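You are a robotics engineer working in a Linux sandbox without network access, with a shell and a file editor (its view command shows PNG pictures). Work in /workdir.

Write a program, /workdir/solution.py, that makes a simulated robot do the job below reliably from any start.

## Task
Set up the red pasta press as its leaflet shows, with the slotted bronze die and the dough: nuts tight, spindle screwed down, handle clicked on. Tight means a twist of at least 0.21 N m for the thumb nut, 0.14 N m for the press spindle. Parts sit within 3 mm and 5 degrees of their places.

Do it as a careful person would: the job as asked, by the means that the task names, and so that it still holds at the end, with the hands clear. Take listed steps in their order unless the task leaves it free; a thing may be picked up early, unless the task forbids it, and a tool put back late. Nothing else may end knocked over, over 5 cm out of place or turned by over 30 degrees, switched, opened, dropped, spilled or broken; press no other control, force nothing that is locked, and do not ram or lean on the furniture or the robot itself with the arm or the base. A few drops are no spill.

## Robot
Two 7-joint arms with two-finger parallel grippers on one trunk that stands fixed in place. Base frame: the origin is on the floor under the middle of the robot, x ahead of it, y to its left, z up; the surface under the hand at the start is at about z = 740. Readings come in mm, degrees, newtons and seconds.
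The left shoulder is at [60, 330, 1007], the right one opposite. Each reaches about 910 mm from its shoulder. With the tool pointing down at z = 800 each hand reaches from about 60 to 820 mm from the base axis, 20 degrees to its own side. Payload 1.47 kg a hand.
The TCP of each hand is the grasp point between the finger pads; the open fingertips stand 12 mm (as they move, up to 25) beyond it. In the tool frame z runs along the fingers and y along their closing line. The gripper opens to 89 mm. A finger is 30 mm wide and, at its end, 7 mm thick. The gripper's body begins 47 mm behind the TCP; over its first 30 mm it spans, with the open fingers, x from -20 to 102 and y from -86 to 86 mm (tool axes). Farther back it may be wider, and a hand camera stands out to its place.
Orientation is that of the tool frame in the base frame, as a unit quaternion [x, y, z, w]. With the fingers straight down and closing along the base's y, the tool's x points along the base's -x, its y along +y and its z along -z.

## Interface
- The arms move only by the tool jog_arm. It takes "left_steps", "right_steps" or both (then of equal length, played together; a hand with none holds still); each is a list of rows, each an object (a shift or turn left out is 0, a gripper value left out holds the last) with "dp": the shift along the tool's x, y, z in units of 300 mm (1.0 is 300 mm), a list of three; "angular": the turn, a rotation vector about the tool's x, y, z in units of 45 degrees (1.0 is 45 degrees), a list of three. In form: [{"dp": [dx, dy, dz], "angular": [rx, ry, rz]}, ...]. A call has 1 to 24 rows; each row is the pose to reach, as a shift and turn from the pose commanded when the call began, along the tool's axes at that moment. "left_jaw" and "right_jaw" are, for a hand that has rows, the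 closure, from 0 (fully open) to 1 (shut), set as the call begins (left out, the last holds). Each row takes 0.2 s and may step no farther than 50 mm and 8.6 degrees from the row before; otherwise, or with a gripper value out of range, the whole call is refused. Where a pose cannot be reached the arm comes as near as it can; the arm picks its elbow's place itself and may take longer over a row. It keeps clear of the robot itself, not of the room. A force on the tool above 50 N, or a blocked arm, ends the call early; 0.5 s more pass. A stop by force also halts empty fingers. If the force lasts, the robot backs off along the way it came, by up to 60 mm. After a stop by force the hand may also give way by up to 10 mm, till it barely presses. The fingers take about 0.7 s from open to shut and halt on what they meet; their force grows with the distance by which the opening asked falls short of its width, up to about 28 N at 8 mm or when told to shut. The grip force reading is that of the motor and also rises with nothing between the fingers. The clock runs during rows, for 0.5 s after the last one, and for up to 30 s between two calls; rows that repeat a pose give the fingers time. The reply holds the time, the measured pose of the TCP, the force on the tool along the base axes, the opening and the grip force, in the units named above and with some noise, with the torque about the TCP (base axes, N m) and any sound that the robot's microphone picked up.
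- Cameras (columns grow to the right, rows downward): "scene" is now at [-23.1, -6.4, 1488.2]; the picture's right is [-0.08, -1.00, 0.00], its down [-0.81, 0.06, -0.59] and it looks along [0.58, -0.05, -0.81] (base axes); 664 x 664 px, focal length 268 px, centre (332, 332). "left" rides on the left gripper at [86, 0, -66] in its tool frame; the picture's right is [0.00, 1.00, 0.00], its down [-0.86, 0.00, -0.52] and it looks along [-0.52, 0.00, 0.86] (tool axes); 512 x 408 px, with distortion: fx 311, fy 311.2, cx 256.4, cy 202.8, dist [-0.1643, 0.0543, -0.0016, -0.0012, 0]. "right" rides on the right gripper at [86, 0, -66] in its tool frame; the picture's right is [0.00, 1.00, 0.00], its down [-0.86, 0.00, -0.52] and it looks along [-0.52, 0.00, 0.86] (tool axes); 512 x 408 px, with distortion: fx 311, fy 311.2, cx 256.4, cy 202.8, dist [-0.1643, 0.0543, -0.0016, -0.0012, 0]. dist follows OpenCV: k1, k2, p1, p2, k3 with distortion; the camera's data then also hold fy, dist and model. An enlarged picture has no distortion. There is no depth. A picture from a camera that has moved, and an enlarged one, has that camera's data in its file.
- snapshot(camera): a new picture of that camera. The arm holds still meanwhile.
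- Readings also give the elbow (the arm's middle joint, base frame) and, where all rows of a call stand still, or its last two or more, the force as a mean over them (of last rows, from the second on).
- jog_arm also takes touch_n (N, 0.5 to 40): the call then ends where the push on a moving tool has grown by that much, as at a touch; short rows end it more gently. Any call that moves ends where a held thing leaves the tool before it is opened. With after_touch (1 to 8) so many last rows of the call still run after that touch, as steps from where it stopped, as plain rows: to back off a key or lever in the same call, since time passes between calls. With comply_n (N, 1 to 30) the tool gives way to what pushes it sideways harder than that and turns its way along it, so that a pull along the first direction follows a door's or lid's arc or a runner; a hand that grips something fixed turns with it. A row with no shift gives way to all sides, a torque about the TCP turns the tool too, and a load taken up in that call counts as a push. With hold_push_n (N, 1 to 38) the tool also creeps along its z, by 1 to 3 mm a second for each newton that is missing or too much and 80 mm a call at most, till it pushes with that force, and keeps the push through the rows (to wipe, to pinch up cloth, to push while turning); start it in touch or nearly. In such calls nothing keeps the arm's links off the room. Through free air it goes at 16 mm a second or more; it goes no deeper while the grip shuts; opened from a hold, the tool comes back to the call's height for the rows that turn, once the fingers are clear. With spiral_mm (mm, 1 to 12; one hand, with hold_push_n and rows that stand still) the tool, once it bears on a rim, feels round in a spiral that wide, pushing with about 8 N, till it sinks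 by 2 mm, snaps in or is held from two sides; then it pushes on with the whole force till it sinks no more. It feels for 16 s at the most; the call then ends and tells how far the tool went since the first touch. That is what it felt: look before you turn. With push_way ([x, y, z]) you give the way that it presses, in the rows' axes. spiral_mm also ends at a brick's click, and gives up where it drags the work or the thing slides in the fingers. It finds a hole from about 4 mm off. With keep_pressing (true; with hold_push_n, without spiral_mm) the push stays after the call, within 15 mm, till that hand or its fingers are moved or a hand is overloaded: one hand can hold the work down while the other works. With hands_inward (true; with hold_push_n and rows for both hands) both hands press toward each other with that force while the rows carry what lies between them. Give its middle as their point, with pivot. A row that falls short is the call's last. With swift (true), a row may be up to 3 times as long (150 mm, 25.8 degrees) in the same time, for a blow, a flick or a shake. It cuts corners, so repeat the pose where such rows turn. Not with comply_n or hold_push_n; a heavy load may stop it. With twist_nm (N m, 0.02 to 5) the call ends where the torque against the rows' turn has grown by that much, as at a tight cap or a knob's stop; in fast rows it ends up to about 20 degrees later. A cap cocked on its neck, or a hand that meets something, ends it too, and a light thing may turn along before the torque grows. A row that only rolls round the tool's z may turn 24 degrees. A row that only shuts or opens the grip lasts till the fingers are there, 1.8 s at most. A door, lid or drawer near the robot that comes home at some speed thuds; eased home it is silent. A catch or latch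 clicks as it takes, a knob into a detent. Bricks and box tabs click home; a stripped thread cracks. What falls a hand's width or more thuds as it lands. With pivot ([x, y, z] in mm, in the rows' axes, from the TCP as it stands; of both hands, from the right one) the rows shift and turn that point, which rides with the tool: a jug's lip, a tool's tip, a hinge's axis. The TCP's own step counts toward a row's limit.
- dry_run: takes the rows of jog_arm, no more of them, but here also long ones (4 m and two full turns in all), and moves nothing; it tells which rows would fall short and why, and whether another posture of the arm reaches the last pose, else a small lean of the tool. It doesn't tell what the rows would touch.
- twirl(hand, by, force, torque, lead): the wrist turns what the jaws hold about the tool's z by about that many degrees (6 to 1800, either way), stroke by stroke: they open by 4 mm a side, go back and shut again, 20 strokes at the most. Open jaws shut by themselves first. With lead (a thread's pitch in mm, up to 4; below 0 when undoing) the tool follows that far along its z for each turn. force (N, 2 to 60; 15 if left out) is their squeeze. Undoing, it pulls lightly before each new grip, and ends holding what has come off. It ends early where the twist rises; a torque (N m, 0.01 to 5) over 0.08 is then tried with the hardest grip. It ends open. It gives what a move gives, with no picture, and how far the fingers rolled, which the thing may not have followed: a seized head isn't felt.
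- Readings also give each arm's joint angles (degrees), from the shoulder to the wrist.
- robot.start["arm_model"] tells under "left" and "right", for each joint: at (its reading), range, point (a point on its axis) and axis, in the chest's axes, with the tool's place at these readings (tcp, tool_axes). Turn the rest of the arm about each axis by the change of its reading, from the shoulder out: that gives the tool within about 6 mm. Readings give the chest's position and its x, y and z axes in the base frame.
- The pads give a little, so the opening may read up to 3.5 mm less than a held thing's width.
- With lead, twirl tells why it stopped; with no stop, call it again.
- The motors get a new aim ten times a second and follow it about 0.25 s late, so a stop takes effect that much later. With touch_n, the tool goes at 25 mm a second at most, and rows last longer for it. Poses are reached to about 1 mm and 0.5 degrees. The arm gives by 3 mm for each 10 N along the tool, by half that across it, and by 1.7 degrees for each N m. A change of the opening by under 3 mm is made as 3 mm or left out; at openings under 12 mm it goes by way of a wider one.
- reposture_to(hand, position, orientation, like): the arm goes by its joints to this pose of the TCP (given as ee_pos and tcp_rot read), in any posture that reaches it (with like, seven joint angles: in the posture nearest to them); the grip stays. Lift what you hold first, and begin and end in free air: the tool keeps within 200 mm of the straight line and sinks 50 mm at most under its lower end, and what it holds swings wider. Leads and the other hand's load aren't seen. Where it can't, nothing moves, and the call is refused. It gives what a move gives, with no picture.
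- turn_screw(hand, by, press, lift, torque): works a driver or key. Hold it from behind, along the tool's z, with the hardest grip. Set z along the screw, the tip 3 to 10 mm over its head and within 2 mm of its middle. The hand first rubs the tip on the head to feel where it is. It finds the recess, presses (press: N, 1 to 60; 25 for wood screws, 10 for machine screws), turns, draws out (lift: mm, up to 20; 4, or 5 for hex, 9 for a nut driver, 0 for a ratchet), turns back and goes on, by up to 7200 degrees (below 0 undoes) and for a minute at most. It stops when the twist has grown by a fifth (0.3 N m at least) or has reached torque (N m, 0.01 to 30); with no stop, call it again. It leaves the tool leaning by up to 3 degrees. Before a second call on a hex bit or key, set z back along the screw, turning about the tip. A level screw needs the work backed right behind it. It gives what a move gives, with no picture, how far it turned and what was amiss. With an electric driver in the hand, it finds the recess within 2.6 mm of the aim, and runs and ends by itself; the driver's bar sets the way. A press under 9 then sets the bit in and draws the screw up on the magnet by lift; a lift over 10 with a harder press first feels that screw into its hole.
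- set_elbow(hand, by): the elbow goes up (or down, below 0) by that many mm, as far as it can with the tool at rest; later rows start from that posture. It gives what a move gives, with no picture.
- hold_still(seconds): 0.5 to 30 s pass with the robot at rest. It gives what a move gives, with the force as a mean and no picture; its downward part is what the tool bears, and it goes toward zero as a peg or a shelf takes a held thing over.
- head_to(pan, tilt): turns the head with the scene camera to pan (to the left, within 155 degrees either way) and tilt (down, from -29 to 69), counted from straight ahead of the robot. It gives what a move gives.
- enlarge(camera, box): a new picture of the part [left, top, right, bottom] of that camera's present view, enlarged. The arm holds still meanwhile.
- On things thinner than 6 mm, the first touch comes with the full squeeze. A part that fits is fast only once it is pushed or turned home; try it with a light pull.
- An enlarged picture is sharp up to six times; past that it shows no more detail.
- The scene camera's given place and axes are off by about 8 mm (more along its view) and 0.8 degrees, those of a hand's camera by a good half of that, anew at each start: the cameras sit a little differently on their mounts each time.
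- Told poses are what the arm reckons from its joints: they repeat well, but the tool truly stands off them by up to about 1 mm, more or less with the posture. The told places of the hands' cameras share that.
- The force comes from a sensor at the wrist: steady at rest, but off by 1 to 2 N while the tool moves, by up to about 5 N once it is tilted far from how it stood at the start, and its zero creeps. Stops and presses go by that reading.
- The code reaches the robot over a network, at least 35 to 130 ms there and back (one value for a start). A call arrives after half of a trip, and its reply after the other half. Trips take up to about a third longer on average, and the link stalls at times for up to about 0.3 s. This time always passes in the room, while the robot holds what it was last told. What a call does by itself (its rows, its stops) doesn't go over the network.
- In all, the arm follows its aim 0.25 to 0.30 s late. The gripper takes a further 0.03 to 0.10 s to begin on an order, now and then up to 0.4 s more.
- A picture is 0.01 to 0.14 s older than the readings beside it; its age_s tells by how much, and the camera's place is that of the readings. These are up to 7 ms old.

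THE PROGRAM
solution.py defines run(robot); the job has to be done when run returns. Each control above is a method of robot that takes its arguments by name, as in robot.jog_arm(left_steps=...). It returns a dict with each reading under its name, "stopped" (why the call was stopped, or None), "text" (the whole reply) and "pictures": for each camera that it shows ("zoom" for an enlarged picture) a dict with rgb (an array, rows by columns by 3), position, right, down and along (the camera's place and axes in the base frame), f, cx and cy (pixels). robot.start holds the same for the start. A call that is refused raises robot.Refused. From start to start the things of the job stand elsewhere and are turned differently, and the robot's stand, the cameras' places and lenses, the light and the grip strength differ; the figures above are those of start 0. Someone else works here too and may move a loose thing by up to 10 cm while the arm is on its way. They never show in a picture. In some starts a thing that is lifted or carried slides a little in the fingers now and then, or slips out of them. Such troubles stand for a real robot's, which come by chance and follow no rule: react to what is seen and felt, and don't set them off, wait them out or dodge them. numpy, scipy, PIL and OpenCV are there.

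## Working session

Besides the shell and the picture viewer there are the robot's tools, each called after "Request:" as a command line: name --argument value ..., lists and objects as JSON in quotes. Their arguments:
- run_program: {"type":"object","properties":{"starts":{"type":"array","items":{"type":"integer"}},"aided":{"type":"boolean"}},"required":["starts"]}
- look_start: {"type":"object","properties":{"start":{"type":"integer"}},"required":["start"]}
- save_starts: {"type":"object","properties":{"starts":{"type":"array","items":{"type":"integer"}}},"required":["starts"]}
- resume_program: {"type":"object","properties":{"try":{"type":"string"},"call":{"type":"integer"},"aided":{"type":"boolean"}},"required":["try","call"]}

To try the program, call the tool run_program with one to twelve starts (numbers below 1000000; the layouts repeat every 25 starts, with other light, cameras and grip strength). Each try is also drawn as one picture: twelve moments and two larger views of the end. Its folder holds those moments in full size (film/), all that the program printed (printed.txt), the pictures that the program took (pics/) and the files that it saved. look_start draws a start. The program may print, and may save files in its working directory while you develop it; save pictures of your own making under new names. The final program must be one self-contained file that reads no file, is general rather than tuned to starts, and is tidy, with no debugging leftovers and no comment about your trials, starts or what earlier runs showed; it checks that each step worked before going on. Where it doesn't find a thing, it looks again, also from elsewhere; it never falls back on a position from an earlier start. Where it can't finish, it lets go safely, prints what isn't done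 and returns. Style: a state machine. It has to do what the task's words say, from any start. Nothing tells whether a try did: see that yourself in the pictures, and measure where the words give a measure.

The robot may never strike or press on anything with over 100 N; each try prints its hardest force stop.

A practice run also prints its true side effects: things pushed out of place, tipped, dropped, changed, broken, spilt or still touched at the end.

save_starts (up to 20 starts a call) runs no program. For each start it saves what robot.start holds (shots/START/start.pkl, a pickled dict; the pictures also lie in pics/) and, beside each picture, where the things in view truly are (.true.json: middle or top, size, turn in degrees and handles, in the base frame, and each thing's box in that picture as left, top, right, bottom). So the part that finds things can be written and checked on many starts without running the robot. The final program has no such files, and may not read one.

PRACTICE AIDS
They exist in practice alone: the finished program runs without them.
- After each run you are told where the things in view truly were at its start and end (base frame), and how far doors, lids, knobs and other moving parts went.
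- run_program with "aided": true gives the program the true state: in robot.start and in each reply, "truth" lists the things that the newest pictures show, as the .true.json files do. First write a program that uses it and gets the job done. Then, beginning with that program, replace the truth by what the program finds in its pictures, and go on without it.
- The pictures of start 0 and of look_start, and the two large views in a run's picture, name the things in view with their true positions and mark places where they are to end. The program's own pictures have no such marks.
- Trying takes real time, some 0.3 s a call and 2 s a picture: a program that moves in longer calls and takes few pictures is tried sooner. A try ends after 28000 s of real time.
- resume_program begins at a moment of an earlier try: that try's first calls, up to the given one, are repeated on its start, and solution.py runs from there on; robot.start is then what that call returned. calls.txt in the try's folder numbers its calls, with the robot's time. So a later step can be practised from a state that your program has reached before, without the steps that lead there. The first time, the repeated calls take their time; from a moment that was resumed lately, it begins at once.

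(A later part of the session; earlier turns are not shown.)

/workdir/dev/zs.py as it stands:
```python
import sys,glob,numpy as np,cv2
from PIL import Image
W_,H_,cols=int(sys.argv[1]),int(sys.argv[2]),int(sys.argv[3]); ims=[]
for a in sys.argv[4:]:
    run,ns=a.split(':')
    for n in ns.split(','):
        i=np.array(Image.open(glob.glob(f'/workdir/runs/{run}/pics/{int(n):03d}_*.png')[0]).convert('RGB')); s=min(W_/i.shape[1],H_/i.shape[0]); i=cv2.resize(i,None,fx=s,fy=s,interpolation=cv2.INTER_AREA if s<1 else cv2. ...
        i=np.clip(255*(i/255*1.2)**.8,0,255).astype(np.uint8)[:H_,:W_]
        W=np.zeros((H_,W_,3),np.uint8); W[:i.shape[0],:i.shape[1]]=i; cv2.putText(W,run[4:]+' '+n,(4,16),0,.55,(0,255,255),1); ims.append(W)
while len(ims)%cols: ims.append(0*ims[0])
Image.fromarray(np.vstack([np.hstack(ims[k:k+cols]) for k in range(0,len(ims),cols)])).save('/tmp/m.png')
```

```bash
cd /workdir/dev; python3 zs.py 300 240 5 048_start19:73 048_start20:74 048_start21:79 048_start22:72 048_start23:71 048_start24:74 049_start215:97 049_start216:121 049_start203:124 049_start209:74 048_start19:170 048_start20:126 048_start21:186 048_start22:128 048_start23:127 048_start24:126 049_start215:149 049_start216:172 049_start203:222 049_start209:135; cp /tmp/m.png /tmp/m1.png; python3 zs.py 300 240 5 048_start19:674 048_start20:616 048_start21:684 048_start22:610 048_start23:595 048_start24:731 049_start215:609 049_start216:651 049_start203:707 049_start209:696 049_start203:177,186,198,253,278; cp /tmp/m.png /tmp/m2.png
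```

```text
(no output)
```

View /tmp/m1.png

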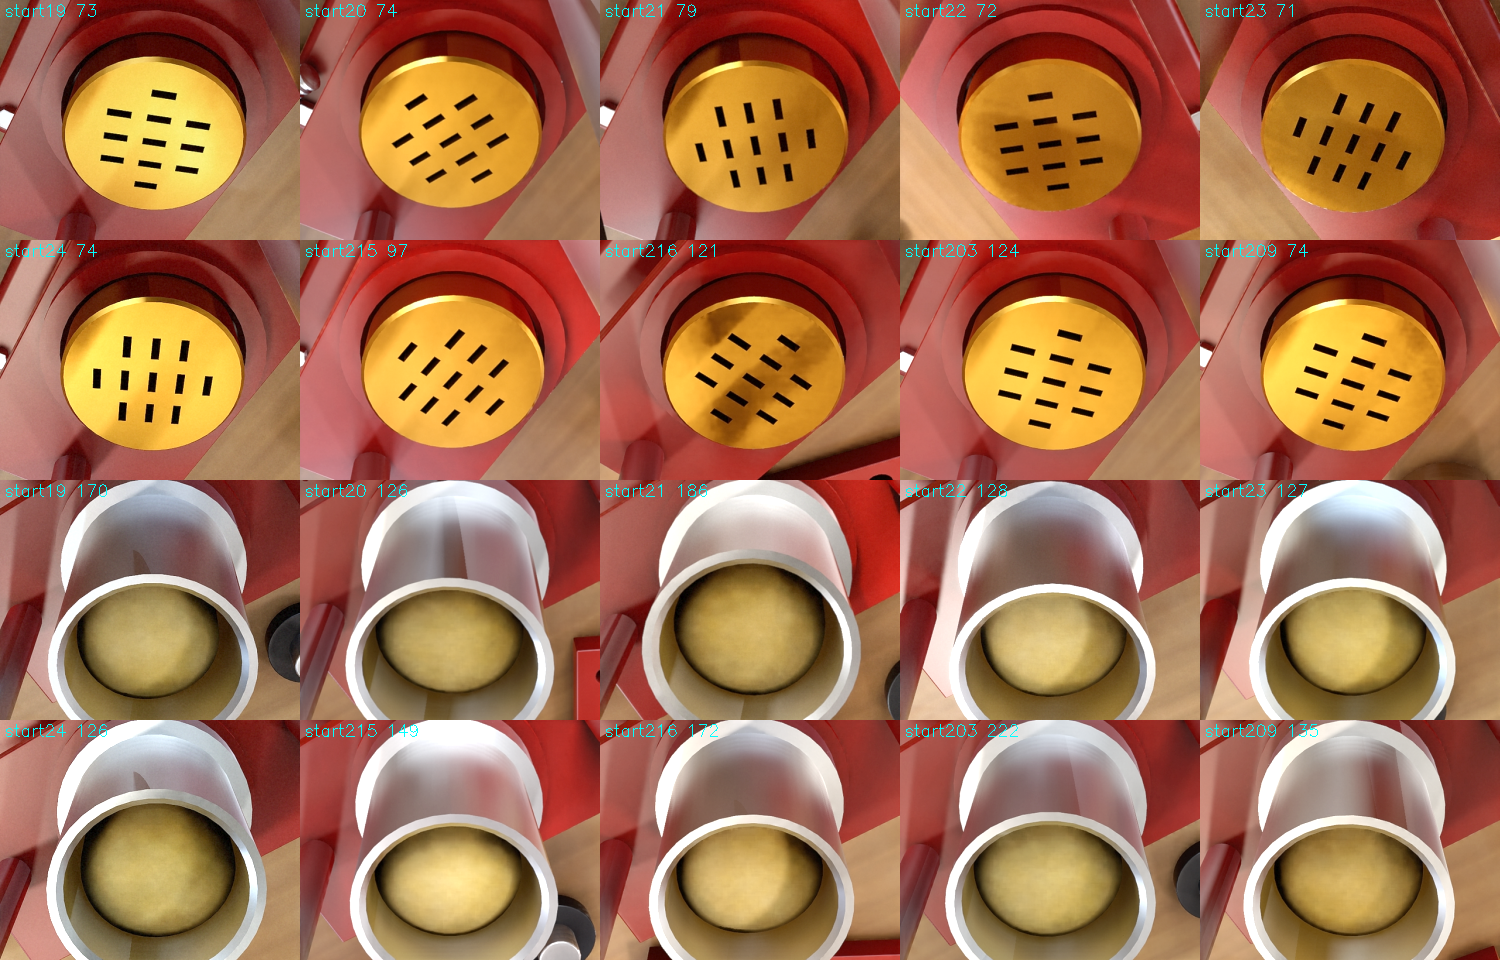

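View /tmp/m2.png

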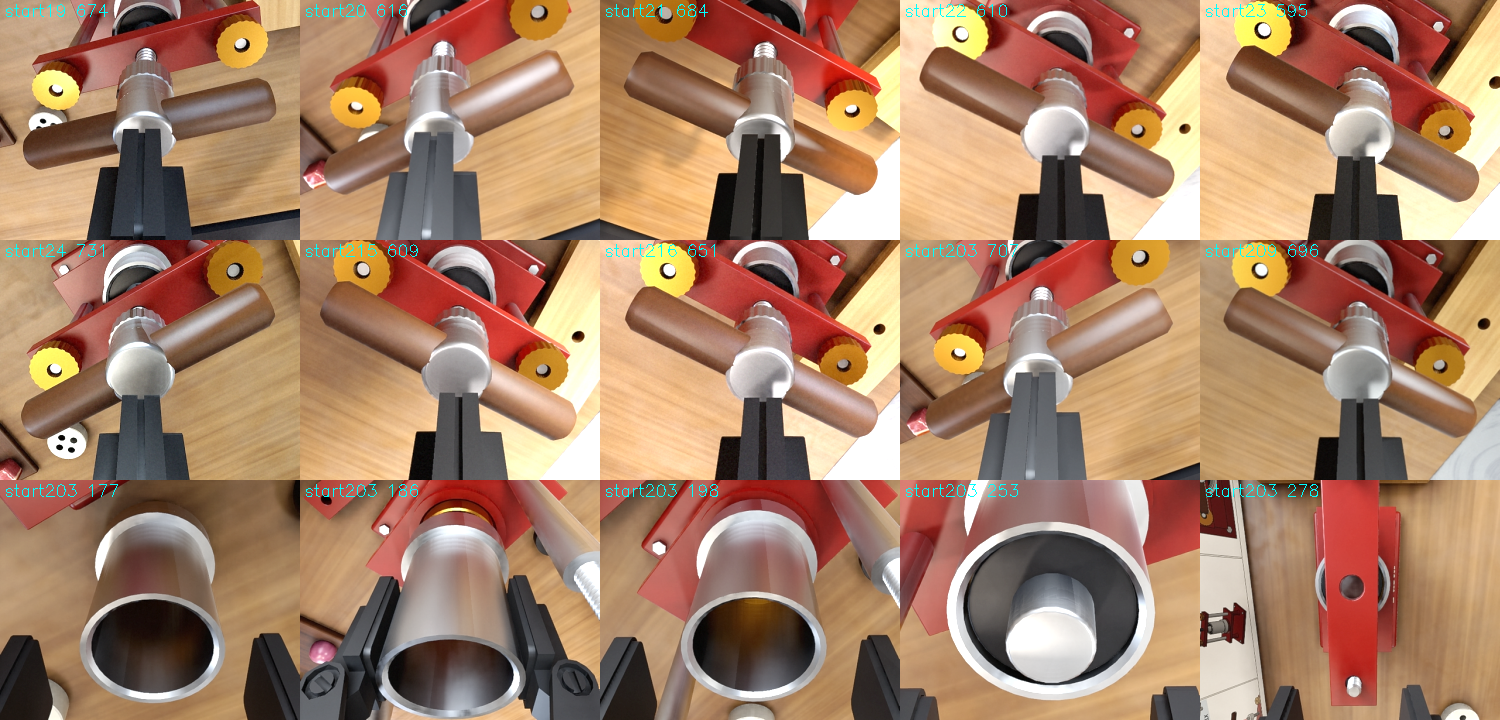

